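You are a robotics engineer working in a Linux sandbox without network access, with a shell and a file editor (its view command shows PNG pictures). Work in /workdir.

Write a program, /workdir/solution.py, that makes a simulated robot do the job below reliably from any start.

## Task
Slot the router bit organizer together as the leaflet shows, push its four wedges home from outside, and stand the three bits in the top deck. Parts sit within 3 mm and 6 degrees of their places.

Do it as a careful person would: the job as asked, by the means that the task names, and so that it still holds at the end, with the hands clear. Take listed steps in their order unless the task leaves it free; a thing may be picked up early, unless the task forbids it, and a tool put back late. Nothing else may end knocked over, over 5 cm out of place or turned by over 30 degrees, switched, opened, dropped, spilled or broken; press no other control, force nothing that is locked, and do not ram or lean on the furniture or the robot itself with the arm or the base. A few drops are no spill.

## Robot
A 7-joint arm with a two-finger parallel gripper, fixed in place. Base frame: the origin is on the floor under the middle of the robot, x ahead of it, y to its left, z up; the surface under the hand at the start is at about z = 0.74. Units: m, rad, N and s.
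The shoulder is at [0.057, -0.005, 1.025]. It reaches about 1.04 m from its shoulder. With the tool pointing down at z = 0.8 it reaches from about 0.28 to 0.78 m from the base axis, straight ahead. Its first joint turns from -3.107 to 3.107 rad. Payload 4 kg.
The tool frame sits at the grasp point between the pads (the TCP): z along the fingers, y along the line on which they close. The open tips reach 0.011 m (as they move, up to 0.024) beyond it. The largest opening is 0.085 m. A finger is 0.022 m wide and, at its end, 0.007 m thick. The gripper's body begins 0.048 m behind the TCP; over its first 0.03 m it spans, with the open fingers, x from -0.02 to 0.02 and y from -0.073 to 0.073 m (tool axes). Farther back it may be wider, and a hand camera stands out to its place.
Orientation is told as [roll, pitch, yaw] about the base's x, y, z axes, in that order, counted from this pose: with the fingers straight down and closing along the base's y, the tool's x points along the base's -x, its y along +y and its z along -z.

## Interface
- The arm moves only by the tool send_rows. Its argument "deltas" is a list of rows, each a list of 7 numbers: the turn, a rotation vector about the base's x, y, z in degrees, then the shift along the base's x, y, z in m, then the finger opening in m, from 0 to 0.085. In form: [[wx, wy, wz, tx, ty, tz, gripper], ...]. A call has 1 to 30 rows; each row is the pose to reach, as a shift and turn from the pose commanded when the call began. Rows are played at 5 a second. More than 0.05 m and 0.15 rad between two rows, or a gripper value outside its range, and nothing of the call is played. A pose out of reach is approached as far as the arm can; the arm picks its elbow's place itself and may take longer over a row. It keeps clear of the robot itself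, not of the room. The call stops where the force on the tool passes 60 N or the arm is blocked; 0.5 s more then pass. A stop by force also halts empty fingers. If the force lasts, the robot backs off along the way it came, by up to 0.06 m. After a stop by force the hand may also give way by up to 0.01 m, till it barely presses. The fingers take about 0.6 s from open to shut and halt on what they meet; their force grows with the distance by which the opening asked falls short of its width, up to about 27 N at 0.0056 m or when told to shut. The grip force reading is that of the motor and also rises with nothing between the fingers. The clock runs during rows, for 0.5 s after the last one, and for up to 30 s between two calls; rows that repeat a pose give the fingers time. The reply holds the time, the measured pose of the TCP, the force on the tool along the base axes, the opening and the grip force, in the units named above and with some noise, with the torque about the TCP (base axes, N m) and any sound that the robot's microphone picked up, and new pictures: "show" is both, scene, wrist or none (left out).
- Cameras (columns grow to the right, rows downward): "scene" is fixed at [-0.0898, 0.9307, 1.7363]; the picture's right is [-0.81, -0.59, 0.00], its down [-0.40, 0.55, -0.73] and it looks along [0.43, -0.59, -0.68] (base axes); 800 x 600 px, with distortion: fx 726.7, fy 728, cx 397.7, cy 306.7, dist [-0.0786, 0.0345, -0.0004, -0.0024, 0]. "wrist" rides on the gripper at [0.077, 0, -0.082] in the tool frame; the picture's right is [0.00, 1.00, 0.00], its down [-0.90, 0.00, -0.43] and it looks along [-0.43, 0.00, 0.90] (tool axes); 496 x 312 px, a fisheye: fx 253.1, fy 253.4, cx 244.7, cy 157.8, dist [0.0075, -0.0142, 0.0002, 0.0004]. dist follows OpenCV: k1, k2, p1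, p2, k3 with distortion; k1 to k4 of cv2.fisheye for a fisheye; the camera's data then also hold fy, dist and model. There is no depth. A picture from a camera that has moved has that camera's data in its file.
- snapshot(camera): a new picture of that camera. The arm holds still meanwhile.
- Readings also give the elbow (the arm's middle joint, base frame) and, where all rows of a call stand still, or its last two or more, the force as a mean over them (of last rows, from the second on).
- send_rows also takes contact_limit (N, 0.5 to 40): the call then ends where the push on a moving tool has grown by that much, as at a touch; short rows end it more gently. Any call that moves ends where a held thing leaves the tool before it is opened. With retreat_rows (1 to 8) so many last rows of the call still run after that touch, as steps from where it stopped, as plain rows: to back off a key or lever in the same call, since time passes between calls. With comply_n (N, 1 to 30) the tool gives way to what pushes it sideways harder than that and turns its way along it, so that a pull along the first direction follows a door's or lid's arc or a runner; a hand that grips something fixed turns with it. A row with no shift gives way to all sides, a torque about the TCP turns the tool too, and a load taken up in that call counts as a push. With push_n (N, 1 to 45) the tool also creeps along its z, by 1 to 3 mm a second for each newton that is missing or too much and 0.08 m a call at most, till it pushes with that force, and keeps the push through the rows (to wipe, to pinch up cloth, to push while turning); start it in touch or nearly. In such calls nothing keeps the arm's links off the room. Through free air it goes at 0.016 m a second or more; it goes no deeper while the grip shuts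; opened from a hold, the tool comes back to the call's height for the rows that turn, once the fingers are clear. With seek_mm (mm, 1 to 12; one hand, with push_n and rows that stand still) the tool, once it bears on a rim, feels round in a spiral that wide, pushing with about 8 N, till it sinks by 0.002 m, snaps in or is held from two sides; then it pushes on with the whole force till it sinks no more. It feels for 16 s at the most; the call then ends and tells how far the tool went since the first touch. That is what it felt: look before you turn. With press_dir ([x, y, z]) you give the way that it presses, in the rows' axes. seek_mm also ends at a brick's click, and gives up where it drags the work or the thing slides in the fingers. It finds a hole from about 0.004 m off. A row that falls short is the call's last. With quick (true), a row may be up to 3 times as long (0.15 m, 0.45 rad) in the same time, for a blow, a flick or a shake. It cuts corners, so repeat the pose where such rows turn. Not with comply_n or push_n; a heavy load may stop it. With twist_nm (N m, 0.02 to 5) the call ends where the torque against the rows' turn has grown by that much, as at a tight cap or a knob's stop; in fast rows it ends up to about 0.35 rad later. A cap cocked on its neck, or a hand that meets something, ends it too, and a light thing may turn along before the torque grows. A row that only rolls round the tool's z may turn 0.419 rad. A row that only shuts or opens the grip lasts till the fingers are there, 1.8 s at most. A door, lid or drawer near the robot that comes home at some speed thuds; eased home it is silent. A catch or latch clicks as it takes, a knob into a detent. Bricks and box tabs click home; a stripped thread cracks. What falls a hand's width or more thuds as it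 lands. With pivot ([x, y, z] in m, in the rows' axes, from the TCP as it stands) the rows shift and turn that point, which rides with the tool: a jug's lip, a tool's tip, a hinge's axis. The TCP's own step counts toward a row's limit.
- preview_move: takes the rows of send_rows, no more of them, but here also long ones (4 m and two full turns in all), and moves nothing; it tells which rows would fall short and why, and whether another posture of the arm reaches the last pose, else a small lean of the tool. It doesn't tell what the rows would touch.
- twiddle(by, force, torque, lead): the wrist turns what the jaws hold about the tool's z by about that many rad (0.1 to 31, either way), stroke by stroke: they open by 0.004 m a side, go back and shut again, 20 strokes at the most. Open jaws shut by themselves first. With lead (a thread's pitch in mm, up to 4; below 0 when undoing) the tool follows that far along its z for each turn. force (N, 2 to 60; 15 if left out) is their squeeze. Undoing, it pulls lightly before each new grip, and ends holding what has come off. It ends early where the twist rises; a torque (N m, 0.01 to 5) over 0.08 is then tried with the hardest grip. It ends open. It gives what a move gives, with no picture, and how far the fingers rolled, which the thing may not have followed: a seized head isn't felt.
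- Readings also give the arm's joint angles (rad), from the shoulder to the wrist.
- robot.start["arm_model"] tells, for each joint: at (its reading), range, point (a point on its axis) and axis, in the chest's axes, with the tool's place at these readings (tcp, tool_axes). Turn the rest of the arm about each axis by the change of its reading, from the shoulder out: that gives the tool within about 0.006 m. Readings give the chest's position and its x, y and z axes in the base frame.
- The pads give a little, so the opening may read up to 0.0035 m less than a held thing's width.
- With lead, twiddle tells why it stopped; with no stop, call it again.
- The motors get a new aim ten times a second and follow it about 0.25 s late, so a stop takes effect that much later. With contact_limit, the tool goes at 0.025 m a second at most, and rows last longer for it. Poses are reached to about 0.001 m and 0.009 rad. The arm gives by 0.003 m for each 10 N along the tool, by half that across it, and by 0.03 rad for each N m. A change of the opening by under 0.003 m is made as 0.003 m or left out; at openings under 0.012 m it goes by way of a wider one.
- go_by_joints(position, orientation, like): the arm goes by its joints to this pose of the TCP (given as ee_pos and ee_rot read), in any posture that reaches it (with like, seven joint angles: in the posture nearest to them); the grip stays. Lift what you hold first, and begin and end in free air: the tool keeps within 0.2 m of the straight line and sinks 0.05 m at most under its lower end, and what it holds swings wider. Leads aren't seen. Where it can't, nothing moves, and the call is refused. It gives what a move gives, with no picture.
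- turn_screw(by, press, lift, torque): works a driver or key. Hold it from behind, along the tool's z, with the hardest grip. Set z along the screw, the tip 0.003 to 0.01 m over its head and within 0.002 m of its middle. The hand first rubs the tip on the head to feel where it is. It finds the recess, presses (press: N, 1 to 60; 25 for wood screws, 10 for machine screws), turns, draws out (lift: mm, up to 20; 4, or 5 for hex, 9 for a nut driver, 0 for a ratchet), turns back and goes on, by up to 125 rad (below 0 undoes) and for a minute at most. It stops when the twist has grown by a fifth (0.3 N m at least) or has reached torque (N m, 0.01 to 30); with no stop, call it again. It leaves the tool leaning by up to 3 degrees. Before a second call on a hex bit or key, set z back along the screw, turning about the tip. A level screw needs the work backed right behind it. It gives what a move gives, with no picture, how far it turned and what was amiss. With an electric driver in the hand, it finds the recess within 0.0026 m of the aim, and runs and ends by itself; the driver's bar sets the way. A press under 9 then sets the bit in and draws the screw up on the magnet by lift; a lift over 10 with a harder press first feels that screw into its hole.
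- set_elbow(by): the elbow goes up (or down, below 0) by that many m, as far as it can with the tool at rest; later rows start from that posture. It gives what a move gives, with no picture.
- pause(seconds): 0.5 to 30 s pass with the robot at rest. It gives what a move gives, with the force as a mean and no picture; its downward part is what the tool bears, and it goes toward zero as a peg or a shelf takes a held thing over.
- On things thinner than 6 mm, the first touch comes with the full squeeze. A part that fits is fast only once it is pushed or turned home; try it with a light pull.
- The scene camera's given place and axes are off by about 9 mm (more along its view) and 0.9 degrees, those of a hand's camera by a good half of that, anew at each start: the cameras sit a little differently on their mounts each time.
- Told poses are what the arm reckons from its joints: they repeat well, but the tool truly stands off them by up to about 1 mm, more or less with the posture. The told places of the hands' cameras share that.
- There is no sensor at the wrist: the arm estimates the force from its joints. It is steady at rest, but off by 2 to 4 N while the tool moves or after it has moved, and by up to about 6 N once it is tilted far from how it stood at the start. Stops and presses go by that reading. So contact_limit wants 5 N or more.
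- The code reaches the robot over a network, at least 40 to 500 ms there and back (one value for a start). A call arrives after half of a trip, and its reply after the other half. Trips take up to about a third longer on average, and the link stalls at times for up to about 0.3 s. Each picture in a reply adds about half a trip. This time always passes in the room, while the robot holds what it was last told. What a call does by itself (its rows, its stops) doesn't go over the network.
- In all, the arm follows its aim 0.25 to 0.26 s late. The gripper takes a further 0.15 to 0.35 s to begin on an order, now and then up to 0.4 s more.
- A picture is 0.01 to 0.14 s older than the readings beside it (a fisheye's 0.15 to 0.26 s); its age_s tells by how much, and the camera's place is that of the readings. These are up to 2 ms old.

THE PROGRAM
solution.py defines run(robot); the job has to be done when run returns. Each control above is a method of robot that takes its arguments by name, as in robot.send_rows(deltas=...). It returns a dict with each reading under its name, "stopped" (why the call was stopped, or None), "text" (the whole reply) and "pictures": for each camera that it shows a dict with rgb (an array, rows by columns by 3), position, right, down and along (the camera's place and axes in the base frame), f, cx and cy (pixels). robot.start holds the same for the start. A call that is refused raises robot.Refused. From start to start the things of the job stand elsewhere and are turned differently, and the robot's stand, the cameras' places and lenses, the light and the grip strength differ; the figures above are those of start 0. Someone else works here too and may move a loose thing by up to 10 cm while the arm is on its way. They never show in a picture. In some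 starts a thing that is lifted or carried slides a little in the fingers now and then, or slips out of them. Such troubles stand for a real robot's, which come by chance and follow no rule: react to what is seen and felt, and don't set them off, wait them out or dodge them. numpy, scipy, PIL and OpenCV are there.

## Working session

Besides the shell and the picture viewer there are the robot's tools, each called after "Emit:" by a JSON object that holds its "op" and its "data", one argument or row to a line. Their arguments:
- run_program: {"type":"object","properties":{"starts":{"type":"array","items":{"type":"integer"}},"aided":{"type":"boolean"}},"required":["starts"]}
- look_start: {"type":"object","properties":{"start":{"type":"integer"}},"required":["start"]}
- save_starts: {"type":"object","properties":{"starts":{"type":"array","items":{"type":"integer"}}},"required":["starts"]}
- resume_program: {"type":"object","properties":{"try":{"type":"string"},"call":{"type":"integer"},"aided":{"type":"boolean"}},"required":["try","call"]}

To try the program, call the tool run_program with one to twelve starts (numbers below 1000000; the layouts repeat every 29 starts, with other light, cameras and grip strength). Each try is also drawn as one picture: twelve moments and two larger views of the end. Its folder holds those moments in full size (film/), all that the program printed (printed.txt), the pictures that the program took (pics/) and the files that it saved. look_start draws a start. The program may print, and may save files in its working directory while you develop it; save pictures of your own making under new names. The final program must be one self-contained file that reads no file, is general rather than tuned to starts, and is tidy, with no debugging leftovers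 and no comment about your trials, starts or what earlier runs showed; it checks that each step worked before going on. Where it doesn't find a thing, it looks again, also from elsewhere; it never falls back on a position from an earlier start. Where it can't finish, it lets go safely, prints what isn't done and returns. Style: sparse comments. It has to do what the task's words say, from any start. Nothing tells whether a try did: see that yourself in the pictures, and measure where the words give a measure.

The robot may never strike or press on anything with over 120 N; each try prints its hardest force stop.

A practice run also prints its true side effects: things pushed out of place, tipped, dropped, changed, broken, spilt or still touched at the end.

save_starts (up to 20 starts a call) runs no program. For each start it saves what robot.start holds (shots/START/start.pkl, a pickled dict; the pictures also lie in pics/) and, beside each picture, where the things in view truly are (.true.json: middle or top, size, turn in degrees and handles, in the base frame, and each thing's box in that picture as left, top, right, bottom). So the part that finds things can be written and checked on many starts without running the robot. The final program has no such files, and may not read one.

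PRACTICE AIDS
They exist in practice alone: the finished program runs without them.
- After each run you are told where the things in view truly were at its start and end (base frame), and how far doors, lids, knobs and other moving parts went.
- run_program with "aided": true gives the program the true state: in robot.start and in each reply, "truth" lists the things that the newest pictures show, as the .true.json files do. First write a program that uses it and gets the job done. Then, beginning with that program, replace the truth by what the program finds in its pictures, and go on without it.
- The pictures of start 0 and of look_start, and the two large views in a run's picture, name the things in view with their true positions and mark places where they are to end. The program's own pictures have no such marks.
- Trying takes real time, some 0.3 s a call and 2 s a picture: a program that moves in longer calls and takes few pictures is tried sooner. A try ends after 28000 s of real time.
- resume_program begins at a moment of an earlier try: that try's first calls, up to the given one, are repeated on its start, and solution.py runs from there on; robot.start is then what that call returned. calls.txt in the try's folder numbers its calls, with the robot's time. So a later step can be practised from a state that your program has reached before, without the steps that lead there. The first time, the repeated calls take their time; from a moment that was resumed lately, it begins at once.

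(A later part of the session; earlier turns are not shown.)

View /workdir/v/m0.jpg

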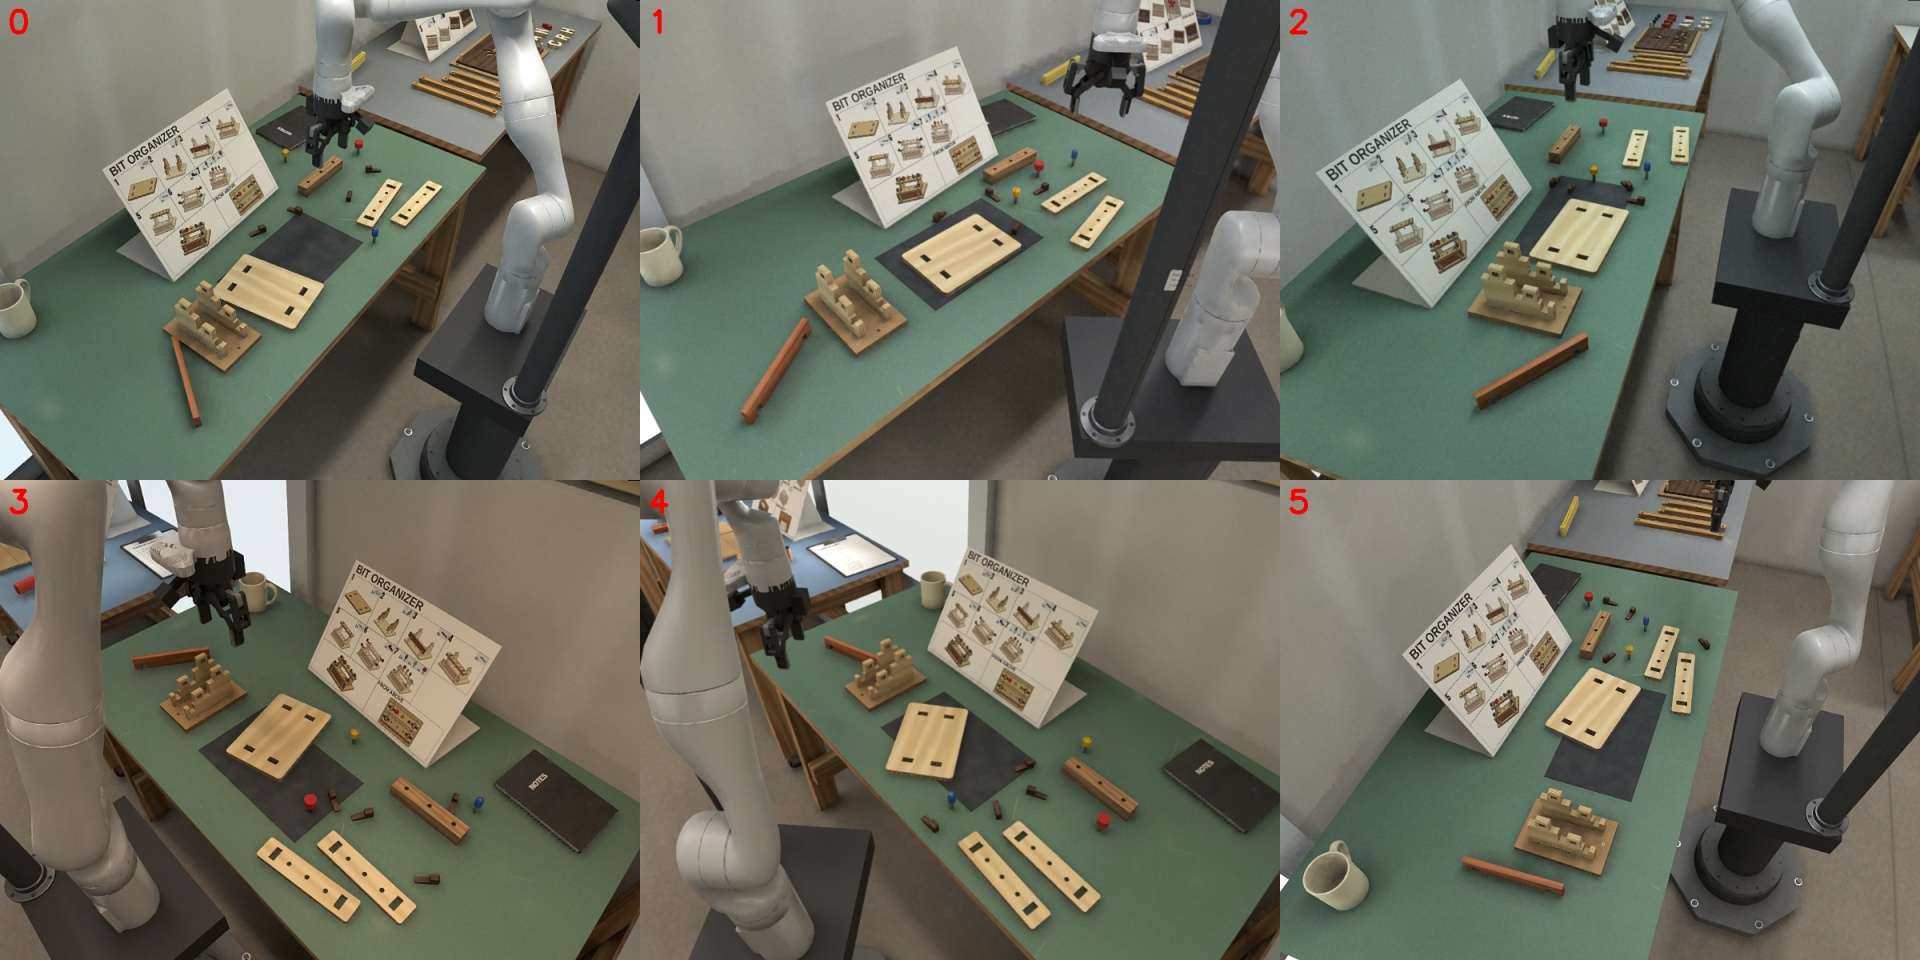

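View /workdir/v/m1.jpg

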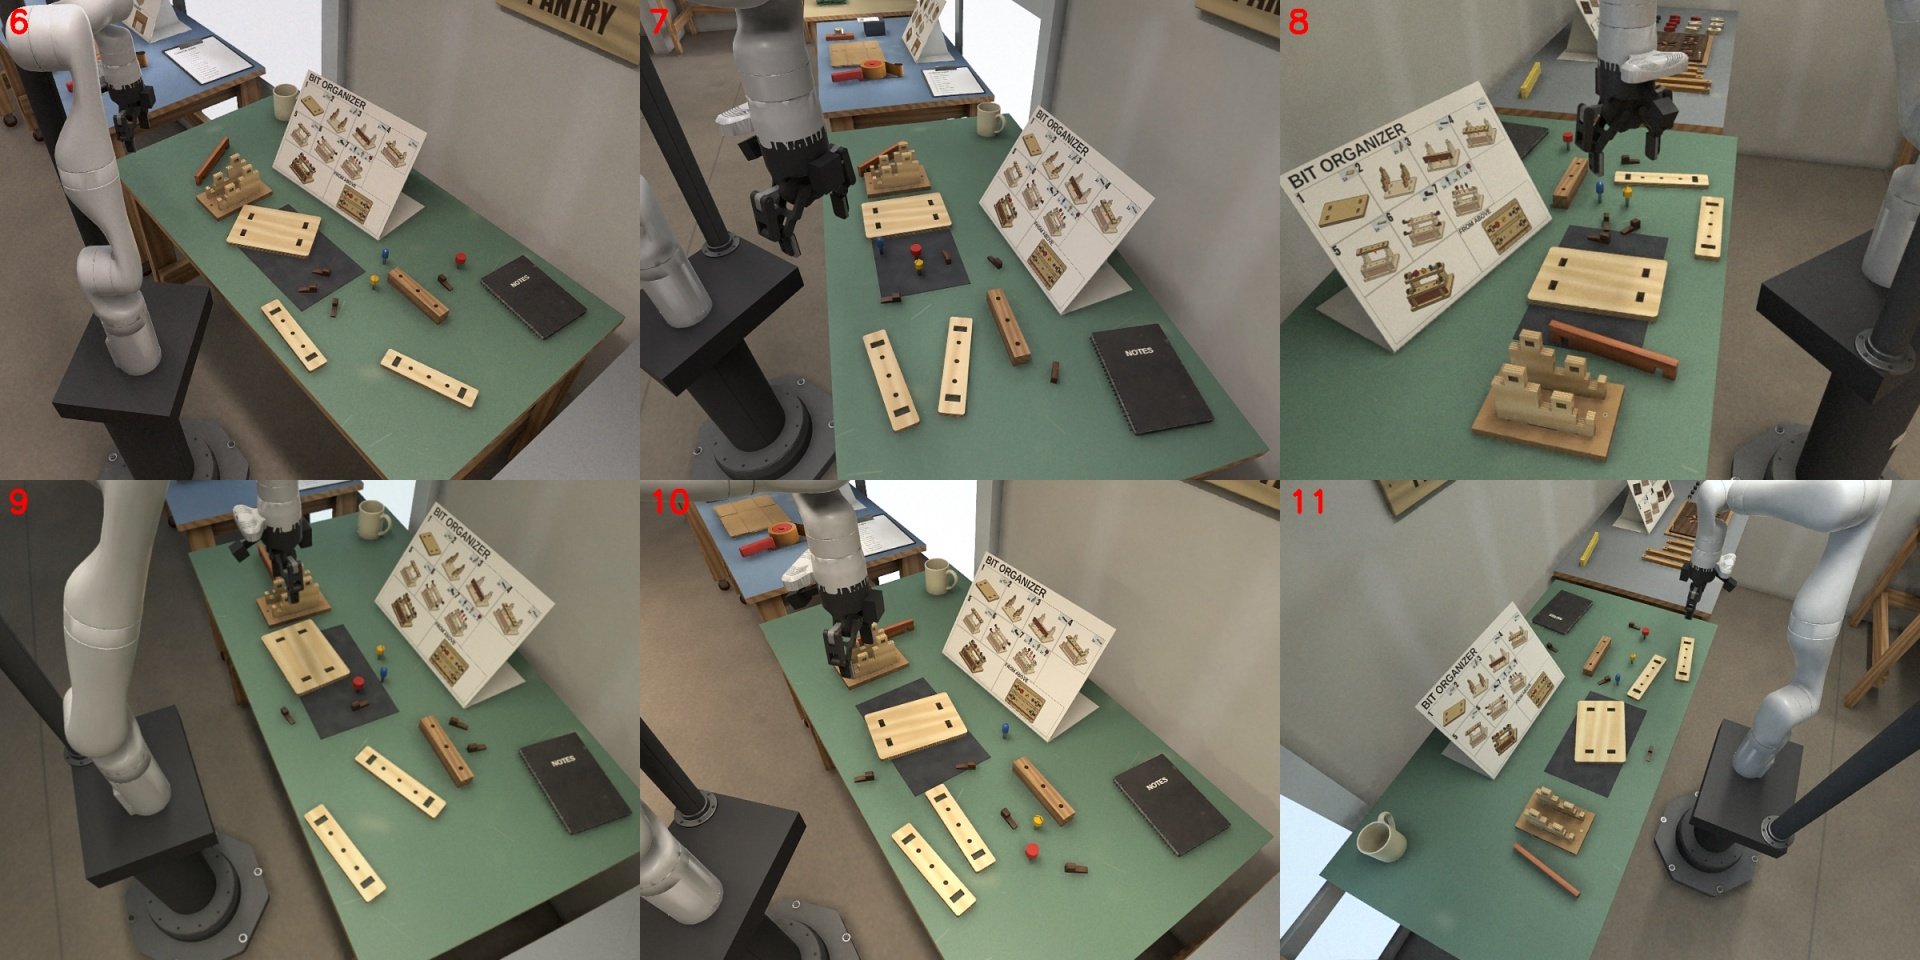

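View /workdir/v/m2.jpg

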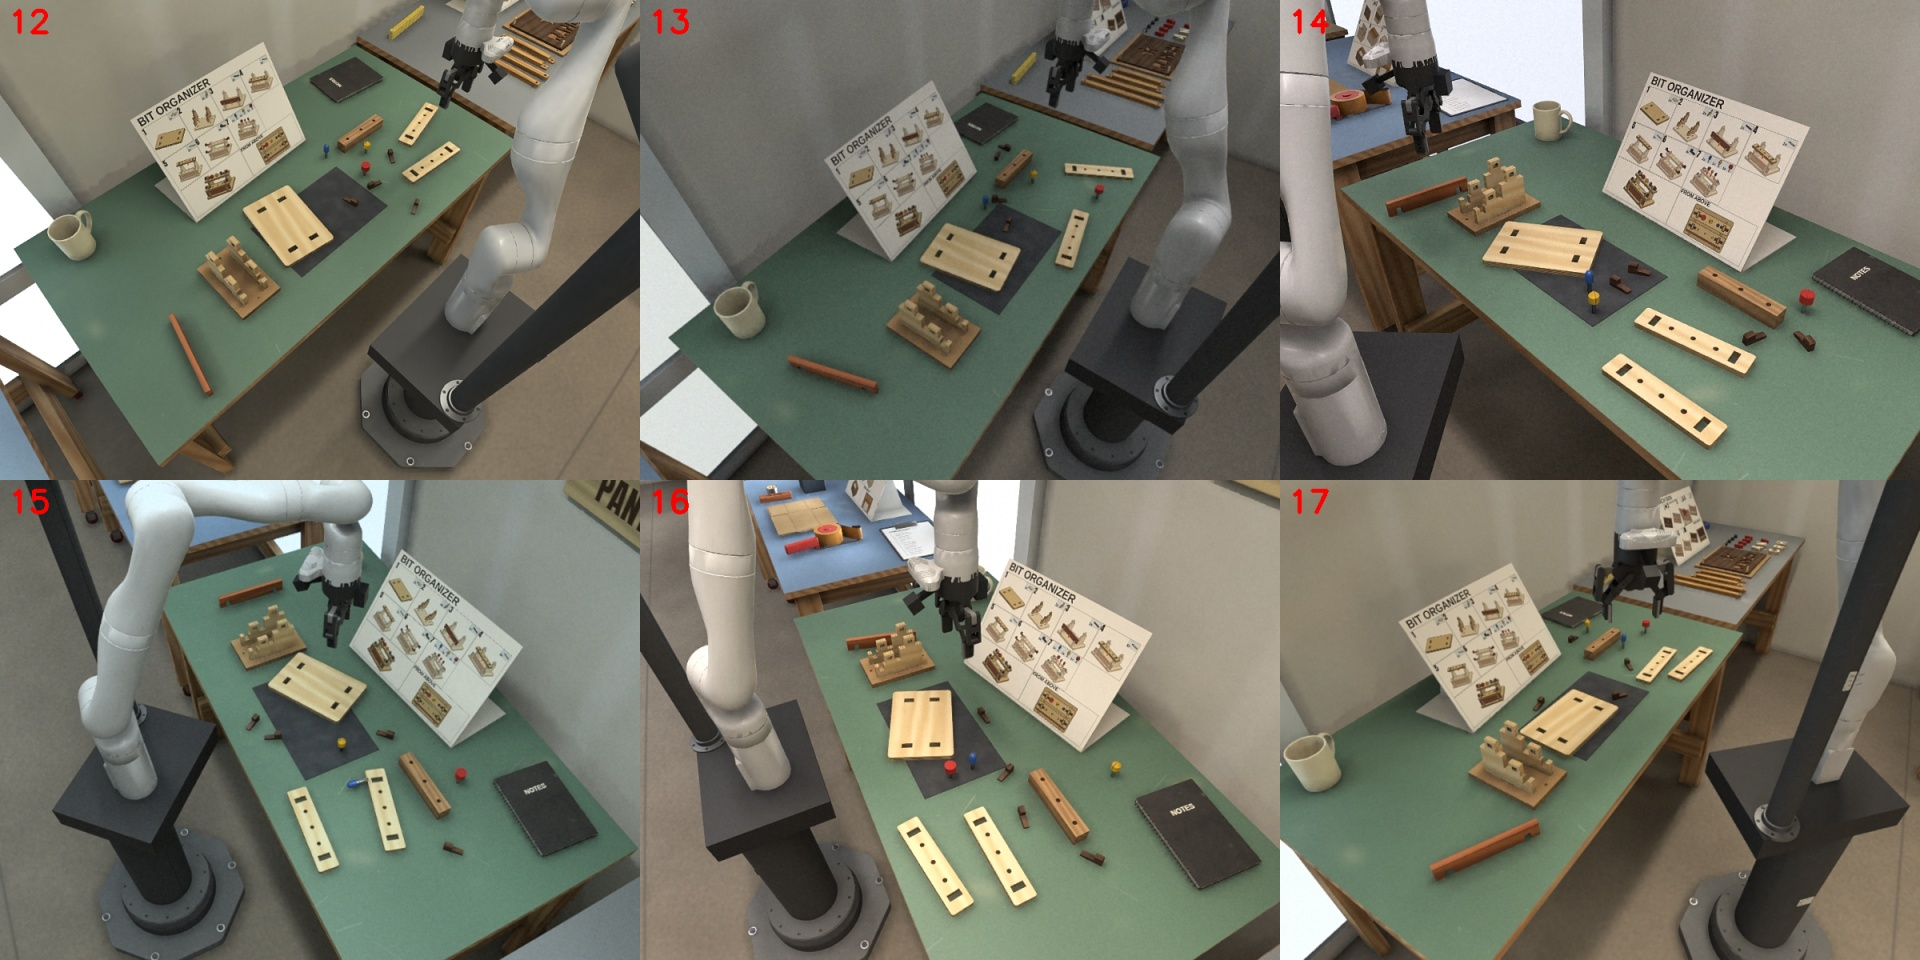

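View /workdir/v/m3.jpg

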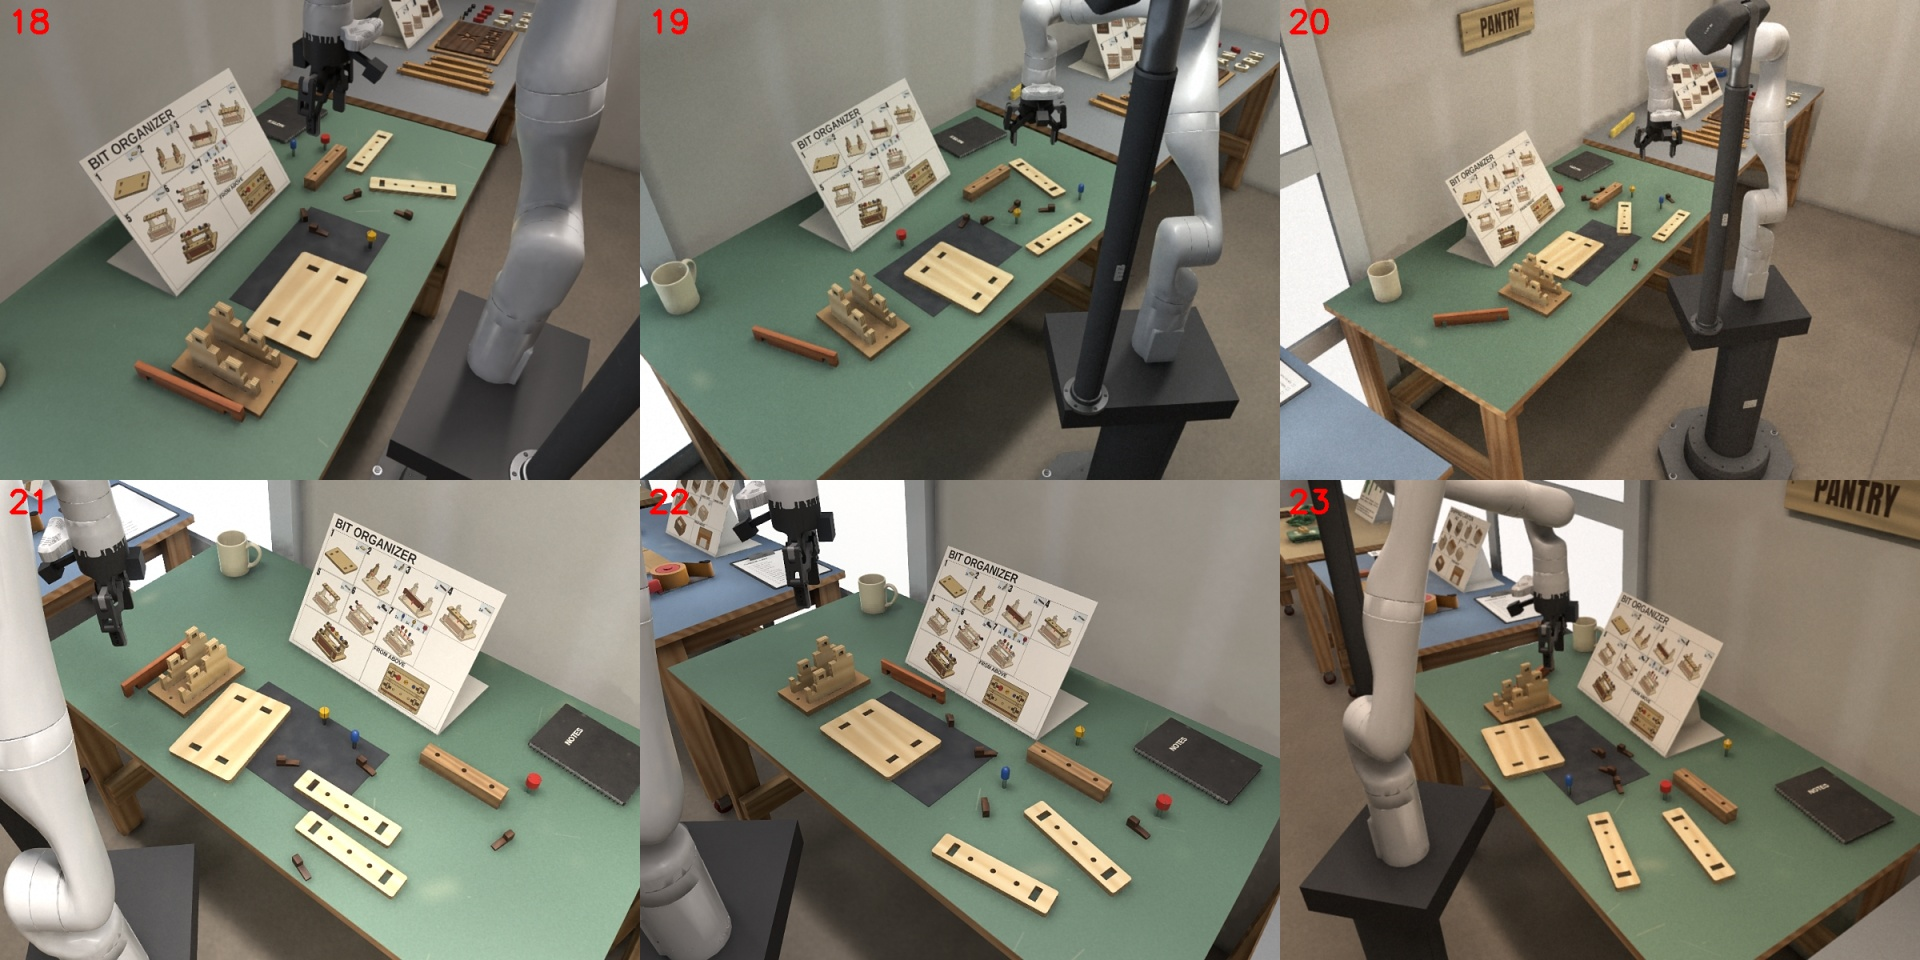

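View /workdir/v/m4.jpg

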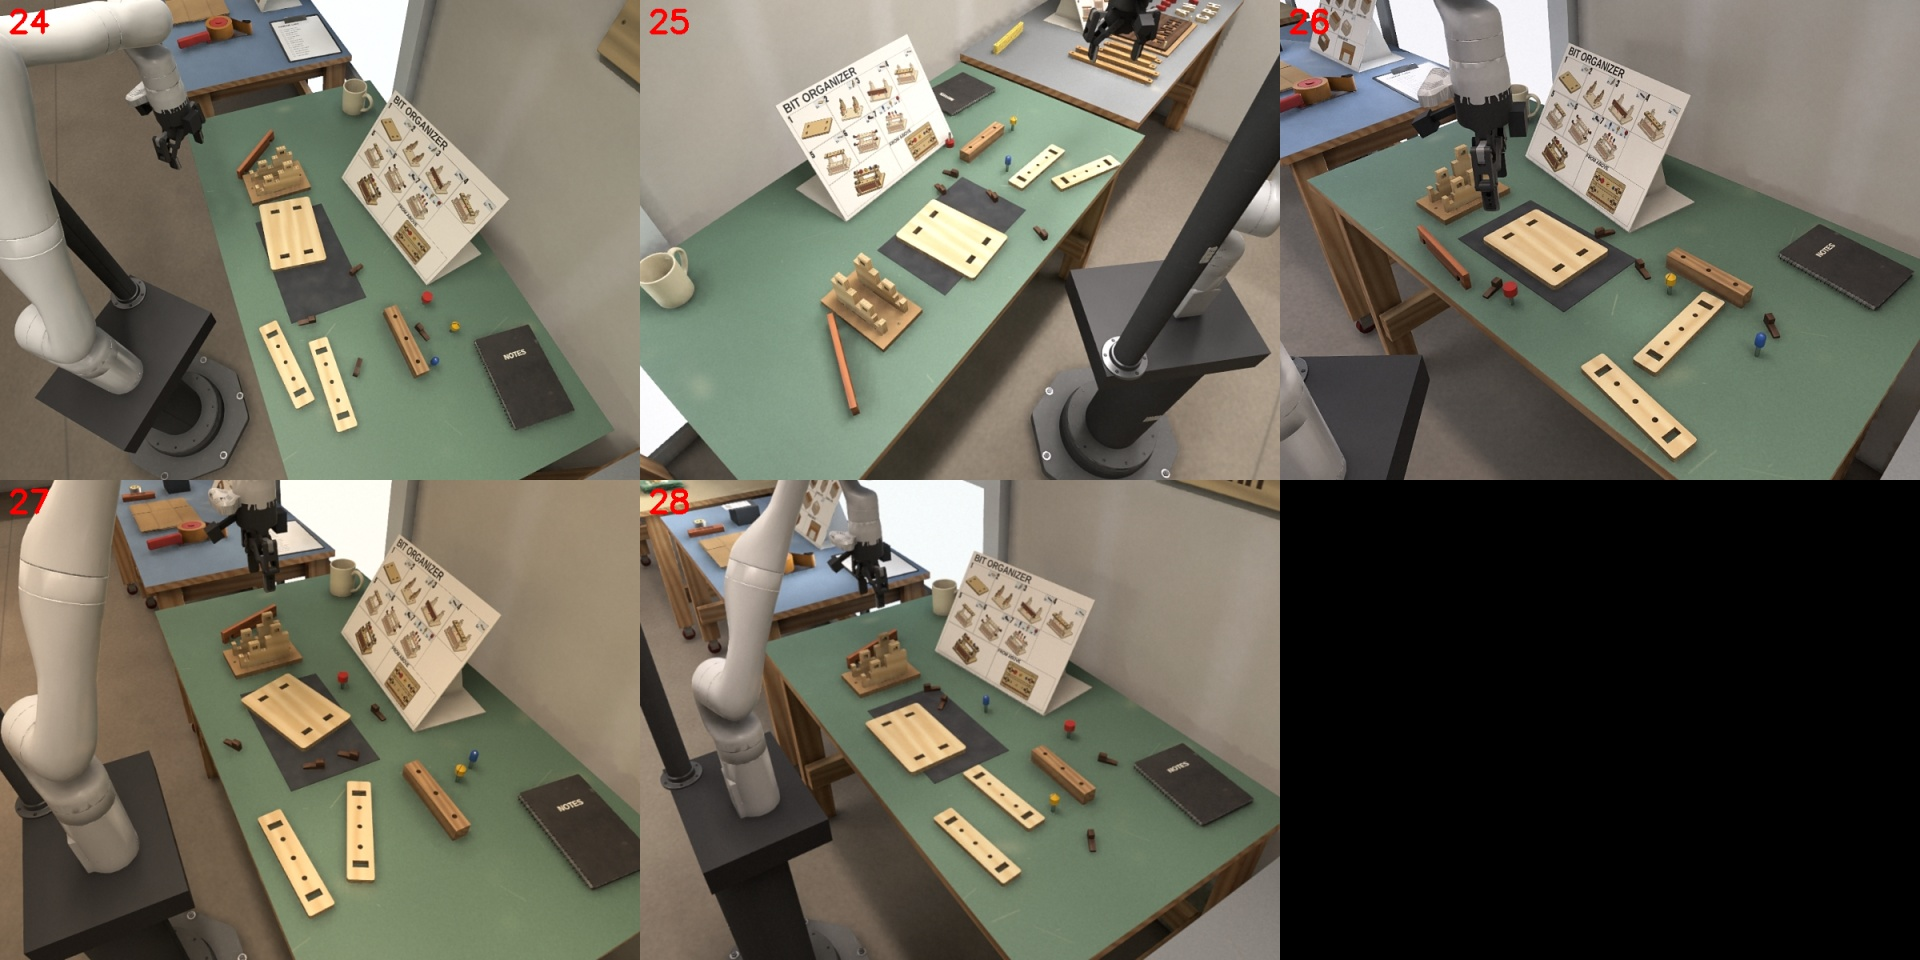

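```bash
cd /workdir; cat > tr.py <<'E'
import json,sys,numpy as np
for s in range(29):
    t=json.load(open(f'shots/{s}/pics/000_scene.true.json'))['things']
    by={}
    for x in t: by.setdefault(x['name'],[]).append(x)
    def f(n): return ' '.join('(%.3f %.3f %.3f y%d t%d)'%(*x['centre'],x['yaw'],x['tilt']) for x in by.get(n,[]))
    print(s,len(t),'leaf',f('leaflet'),'floor',f('organizer floor'),'cheek',f('stepped cheek'),'rail',f('notched rail'))
    odd=[(x['name'],x['centre'],x['size'],x['tilt']) for x in t if x['tilt']>1]
    if odd: print('    odd',odd)
    
E
python3 tr.py
```

```text
0 14 leaf (0.831 0.168 0.873 y-86 t0) floor (0.528 0.263 0.748 y9 t0) cheek (0.541 0.395 0.798 y-90 t0) (0.541 0.455 0.798 y-90 t0) rail (0.500 0.547 0.758 y-32 t0)
    odd [('locking wedge', [0.653, 0.003, 0.751], [0.044, 0.012, 0.02], 4)]
1 13 leaf  floor (0.328 0.417 0.748 y-46 t0) cheek (0.174 0.591 0.798 y-45 t0) (0.132 0.634 0.798 y-45 t0) rail (0.010 0.719 0.758 y-14 t0)
    odd [('locking wedge', [0.451, 0.474, 0.751], [0.044, 0.012, 0.02], 6)]
2 14 leaf (0.744 0.226 0.873 y-93 t0) floor (0.460 0.159 0.748 y-94 t0) cheek (0.492 0.345 0.798 y-90 t0) (0.492 0.405 0.798 y-90 t0) rail (0.418 0.517 0.758 y52 t0)
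    odd [('locking wedge', [0.377, 0.004, 0.751], [0.044, 0.012, 0.02], 3)]
3 13 leaf  floor (0.506 0.112 0.748 y-166 t0) cheek (0.441 0.295 0.798 y-90 t0) (0.441 0.355 0.798 y-90 t0) rail (0.471 0.509 0.758 y148 t0)
4 13 leaf  floor (0.252 0.462 0.748 y-96 t0) cheek (0.139 0.627 0.798 y-45 t0) (0.097 0.669 0.798 y-45 t0) rail (0.005 0.767 0.758 y-28 t0)
5 13 leaf  floor (0.501 0.042 0.748 y-101 t0) cheek (0.441 0.345 0.798 y-90 t0) (0.441 0.405 0.798 y-90 t0) rail (0.510 0.491 0.758 y-177 t0)
6 13 leaf  floor (0.289 0.418 0.748 y173 t0) cheek (0.174 0.521 0.798 y-45 t0) (0.132 0.563 0.798 y-45 t0) rail (0.061 0.681 0.758 y-103 t0)
7 13 leaf  floor (0.271 0.497 0.748 y-135 t0) cheek (0.174 0.591 0.798 y-45 t0) (0.132 0.634 0.798 y-45 t0) rail (0.050 0.687 0.758 y-96 t0)
    odd [('locking wedge', [0.412, 0.245, 0.751], [0.044, 0.012, 0.02], 8)]
8 14 leaf (0.520 0.665 0.873 y-62 t0) floor (0.310 0.457 0.748 y46 t0) cheek (0.139 0.627 0.798 y-45 t0) (0.097 0.669 0.798 y-45 t0) rail (0.157 0.530 0.759 y-145 t4)
    odd [('notched rail', [0.157, 0.53, 0.759], [0.2, 0.012, 0.035], 4), ('locking wedge', [0.456, 0.353, 0.751], [0.044, 0.012, 0.02], 3), ('locking wedge', [0.417, 0.321, 0.751], [0.044, 0.012, 0.02], 4)]
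9 13 leaf  floor (0.503 0.236 0.748 y-85 t0) cheek (0.541 0.395 0.798 y-90 t0) (0.541 0.455 0.798 y-90 t0) rail (0.536 0.601 0.758 y-92 t0)
10 13 leaf  floor (0.337 0.500 0.748 y35 t0) cheek (0.174 0.662 0.798 y-45 t0) (0.132 0.705 0.798 y-45 t0) rail (0.147 0.810 0.758 y-136 t0)
11 13 leaf  floor (0.499 0.072 0.748 y113 t0) cheek (0.492 0.345 0.798 y-90 t0) (0.492 0.405 0.798 y-90 t0) rail (0.456 0.499 0.758 y168 t0)
12 13 leaf  floor (0.535 0.133 0.748 y-8 t0) cheek (0.491 0.295 0.798 y-90 t0) (0.491 0.355 0.798 y-90 t0) rail (0.417 0.521 0.758 y168 t0)
13 13 leaf  floor (0.496 0.107 0.748 y9 t0) cheek (0.441 0.295 0.798 y-90 t0) (0.441 0.355 0.798 y-90 t0) rail (0.544 0.540 0.758 y-162 t0)
    odd [('locking wedge', [0.549, -0.114, 0.751], [0.044, 0.012, 0.02], 12)]
14 13 leaf  floor (0.285 0.464 0.748 y169 t0) cheek (0.174 0.591 0.798 y-45 t0) (0.132 0.634 0.798 y-45 t0) rail (-0.010 0.658 0.758 y39 t0)
15 14 leaf (0.625 0.535 0.873 y-37 t0) floor (0.365 0.411 0.748 y164 t0) cheek (0.210 0.485 0.798 y-45 t0) (0.167 0.528 0.798 y-45 t0) rail (0.064 0.691 0.758 y-136 t0)
    odd [('locking wedge', [0.313, 0.222, 0.751], [0.044, 0.012, 0.02], 3), ('blue router bit', [0.546, 0.159, 0.751], [0.016, 0.016, 0.052], 102)]
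16 14 leaf (0.759 -0.023 0.873 y-76 t0) floor (0.421 -0.009 0.748 y-113 t0) cheek (0.441 0.195 0.798 y-90 t0) (0.441 0.255 0.798 y-90 t0) rail (0.440 0.339 0.758 y-13 t0)
17 13 leaf  floor (0.343 0.507 0.748 y-47 t0) cheek (0.210 0.627 0.798 y-45 t0) (0.167 0.669 0.798 y-45 t0) rail (0.002 0.722 0.758 y-72 t0)
18 14 leaf (0.731 -0.054 0.873 y-90 t0) floor (0.404 0.045 0.748 y-89 t0) cheek (0.441 0.195 0.798 y-90 t0) (0.441 0.255 0.798 y-90 t0) rail (0.477 0.307 0.758 y-175 t0)
19 14 leaf (0.618 0.609 0.873 y-38 t0) floor (0.286 0.402 0.748 y-129 t0) cheek (0.174 0.591 0.798 y-45 t0) (0.132 0.634 0.798 y-45 t0) rail (0.084 0.752 0.758 y-114 t0)
    odd [('locking wedge', [0.501, 0.316, 0.751], [0.044, 0.012, 0.02], 3)]
20 13 leaf  floor (0.330 0.500 0.748 y136 t0) cheek (0.174 0.591 0.798 y-45 t0) (0.132 0.634 0.798 y-45 t0) rail (0.072 0.797 0.758 y-92 t0)
21 13 leaf  floor (0.229 0.466 0.748 y-126 t0) cheek (0.174 0.591 0.798 y-45 t0) (0.132 0.634 0.798 y-45 t0) rail (0.073 0.660 0.758 y46 t0)
22 13 leaf  floor (0.293 0.430 0.748 y134 t0) cheek (0.174 0.591 0.798 y-45 t0) (0.132 0.634 0.798 y-45 t0) rail (0.357 0.621 0.758 y136 t0)
    odd [('locking wedge', [0.44, 0.485, 0.751], [0.044, 0.012, 0.02], 5)]
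23 14 leaf (0.453 0.631 0.873 y-47 t0) floor (0.176 0.386 0.748 y-55 t0) cheek (0.139 0.556 0.798 y-45 t0) (0.097 0.599 0.798 y-45 t0) rail (0.110 0.733 0.758 y-107 t0)
24 13 leaf  floor (0.240 0.509 0.748 y128 t0) cheek (0.139 0.627 0.798 y-45 t0) (0.097 0.669 0.798 y-45 t0) rail (0.011 0.723 0.758 y87 t0)
    odd [('locking wedge', [0.447, 0.475, 0.751], [0.044, 0.012, 0.02], 4)]
25 13 leaf  floor (0.285 0.467 0.748 y48 t0) cheek (0.139 0.627 0.798 y-45 t0) (0.097 0.669 0.798 y-45 t0) rail (-0.004 0.705 0.758 y-165 t0)
    odd [('locking wedge', [0.454, 0.477, 0.751], [0.044, 0.012, 0.02], 4), ('red router bit', [0.637, 0.431, 0.762], [0.025, 0.025, 0.044], 180)]
26 13 leaf  floor (0.350 0.491 0.748 y-45 t0) cheek (0.174 0.662 0.798 y-45 t0) (0.132 0.705 0.798 y-45 t0) rail (0.153 0.456 0.758 y127 t0)
    odd [('locking wedge', [0.473, 0.533, 0.751], [0.044, 0.012, 0.02], 3)]
27 14 leaf (0.814 0.230 0.873 y-95 t0) floor (0.492 0.200 0.748 y-71 t0) cheek (0.491 0.395 0.798 y-90 t0) (0.491 0.455 0.798 y-90 t0) rail (0.514 0.580 0.758 y-156 t0)
28 14 leaf (0.811 0.118 0.873 y-82 t0) floor (0.437 -0.003 0.748 y-89 t0) cheek (0.491 0.245 0.798 y-90 t0) (0.491 0.305 0.798 y-90 t0) rail (0.536 0.404 0.758 y-160 t0)
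```

```bash
cd /workdir; python3 -c "
import cv2,pickle
d=pickle.load(open('shots/8/start.pkl','rb'))
im=d['pictures']['scene']['rgb'][:,:,::-1]
cv2.imwrite('v/a.png',cv2.resize(im[90:450,0:360],None,fx=3.5,fy=3.5,interpolation=cv2.INTER_CUBIC))
cv2.imwrite('v/b.png',cv2.resize(im[290:590,220:520],None,fx=4,fy=4,interpolation=cv2.INTER_CUBIC))
"
```

```text
(no output)
```

View /workdir/v/a.png

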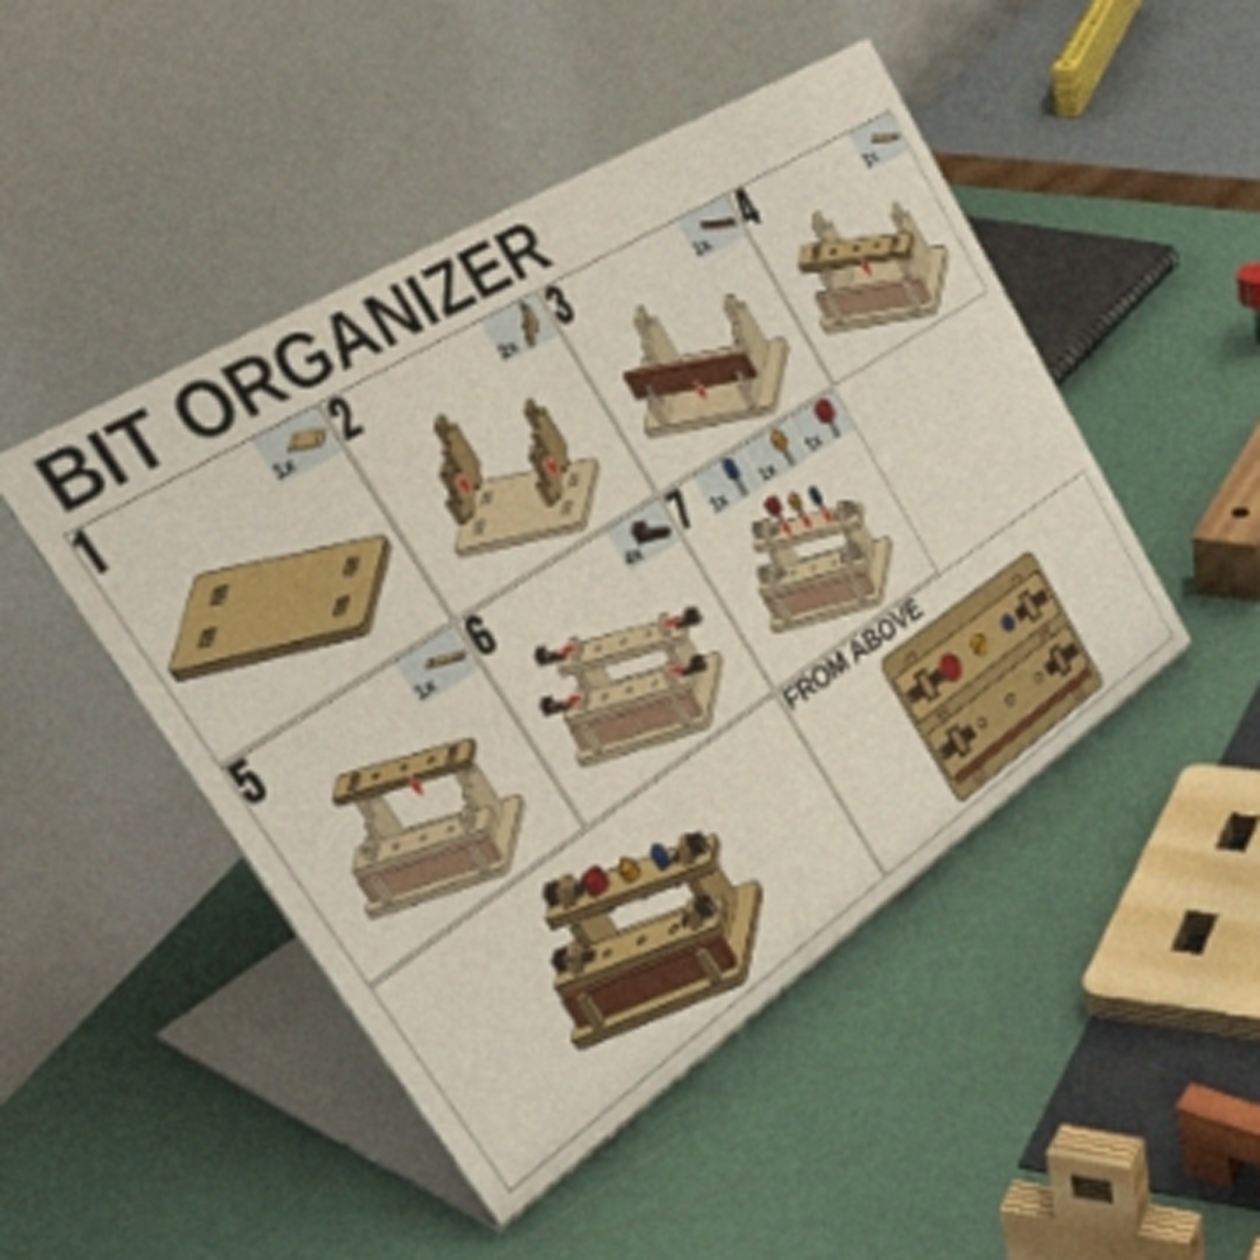

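View /workdir/v/b.png

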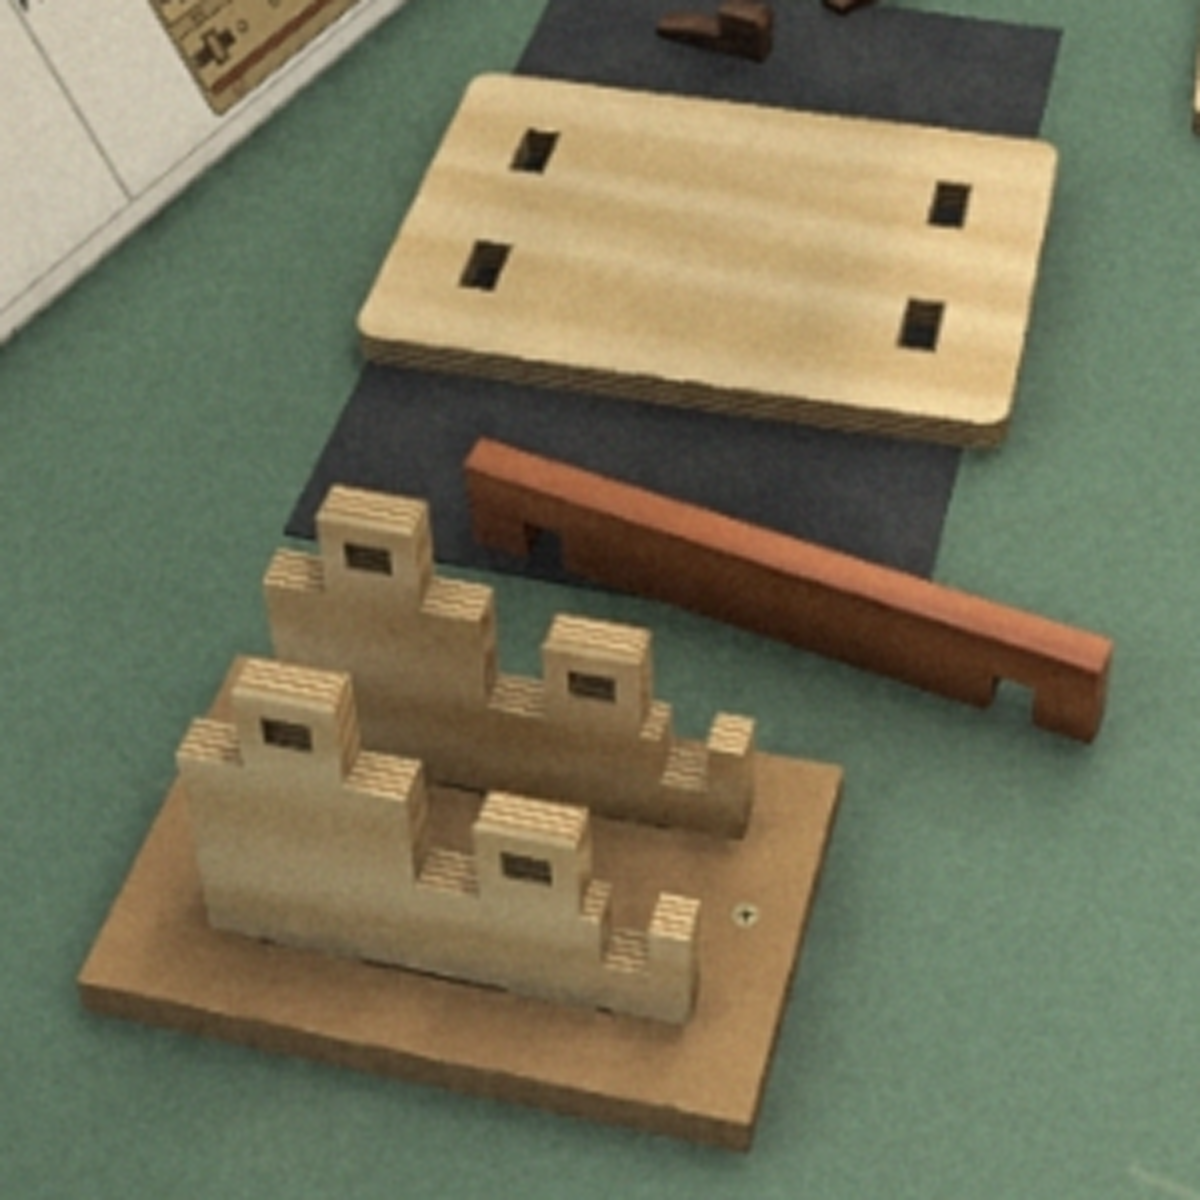

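```bash
cd /workdir; cat > solution.py <<'E'
import numpy as np, pickle
from scipy.spatial.transform import Rotation as Rot
R0=np.diag([-1.,1,-1])
def RR(yaw,pitch=0,roll=0):
    return Rot.from_euler('z',yaw).as_matrix()@Rot.from_euler('y',pitch).as_matrix()@Rot.from_euler('x',roll).as_matrix()@R0
class A:
    def __init__(s,robot):
        s.r=robot; s.last=robot.start; s.p,s.R=s.meas(); s.g=.085; s.log=[]
    def meas(s):
        return np.array(s.last['ee_pos']),Rot.from_euler('xyz',s.last['ee_rot']).as_matrix()@R0
    def go(s,p,R,step=.04,show='none'):
        p=np.array(p,float)
        w=Rot.from_matrix(R@s.R.T).as_rotvec(); d=p-s.p
        n=int(max(1,np.ceil(np.linalg.norm(d)/step),np.ceil(np.linalg.norm(w)/.13)))
        rows=[[*np.degrees(w*k/n),*(d*k/n),s.g] for k in range(1,n+1)]
        rows+= [rows[-1]]*2
        s.last=s.r.send_rows(deltas=[[float(x) for x in r] for r in rows])
        s.p,s.R=p,R
        pm,Rm=s.meas()
        print('go',p.round(3),s.last['stopped'],((pm-p)*1000).round(1),np.degrees(Rot.from_matrix(Rm@R.T).as_rotvec()).round(2),s.last['joint angles'],s.last['force'])
    def snap(s,tag):
        r=s.r.snapshot(camera='wrist')
        s.log.append((tag,dict(r)))
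        if len(s.log)==1: print({k:v for k,v in r.items() if k!='pictures'})
    def view(s,tag,target,yaw,pitch,dist,off=0.1):
        R=RR(yaw,pitch)
        a=np.radians(25.5)-off
        d=R@np.array([-np.sin(a),0,np.cos(a)])
        cam=np.array(target)-dist*d
        p=cam-R@np.array([.077,0,-.082])
        s.go(p,R); s.snap(tag)
def run(robot):
    a=A(robot)
    D=np.radians
    for z,x in((.93,.87),(.83,.80)):
        for y in (.07,.168,.27):
            a.view('leaf',(x,y,z),D(4),D(-30),.17)
    a.go((.52,.2,.98),RR(0))
    for yaw in (0,90,-90):
        a.view('floor',(.528,.263,.754),D(yaw),0,.25)
    a.go((.52,.3,.98),RR(D(45)))
    a.view('cheek',(.541,.395,.80),D(90),D(-35),.22)
    a.view('cheek',(.541,.395,.80),D(90),D(-15),.22)
    a.view('cheek',(.541,.395,.80),D(60),D(-25),.22)
    a.view('cheek',(.541,.425,.80),D(0),0,.22)
    a.view('rail',(.5,.547,.76),D(58),D(-10),.26)
    a.go((.5,.5,.96),RR(0))
    a.view('rail',(.5,.547,.76),D(-60),D(-10),.26)
    a.go((.5,.4,.98),RR(0))
    a.go((.5,-.1,.95),RR(0))
    a.view('deck',(.41,-.22,.752),0,D(10),.16)
    a.view('deck',(.49,-.161,.752),D(9),D(10),.16)
    a.view('wedge',(.575,-.138,.75),D(27),D(-30),.16)
    a.view('wedge',(.575,-.138,.75),D(27),D(10),.14)
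    a.view('wedge',(.575,-.138,.75),D(-63),D(0),.14)
    a.go((.55,-.2,.9),RR(0))
    a.view('red',(.668,-.323,.76),D(-30),D(-30),.17)
    a.go((.55,-.2,.9),RR(0))
    a.view('yellow',(.813,-.158,.76),D(-20),D(-30),.19)
    a.go((.5,-.1,.9),RR(0))
    a.view('blue',(.423,-.024,.76),D(-90),D(-30),.17)
    a.go((.5,0,.95),RR(0))
    pickle.dump(a.log,open('log.pkl','wb'))
E
```

```text
(no output)
```

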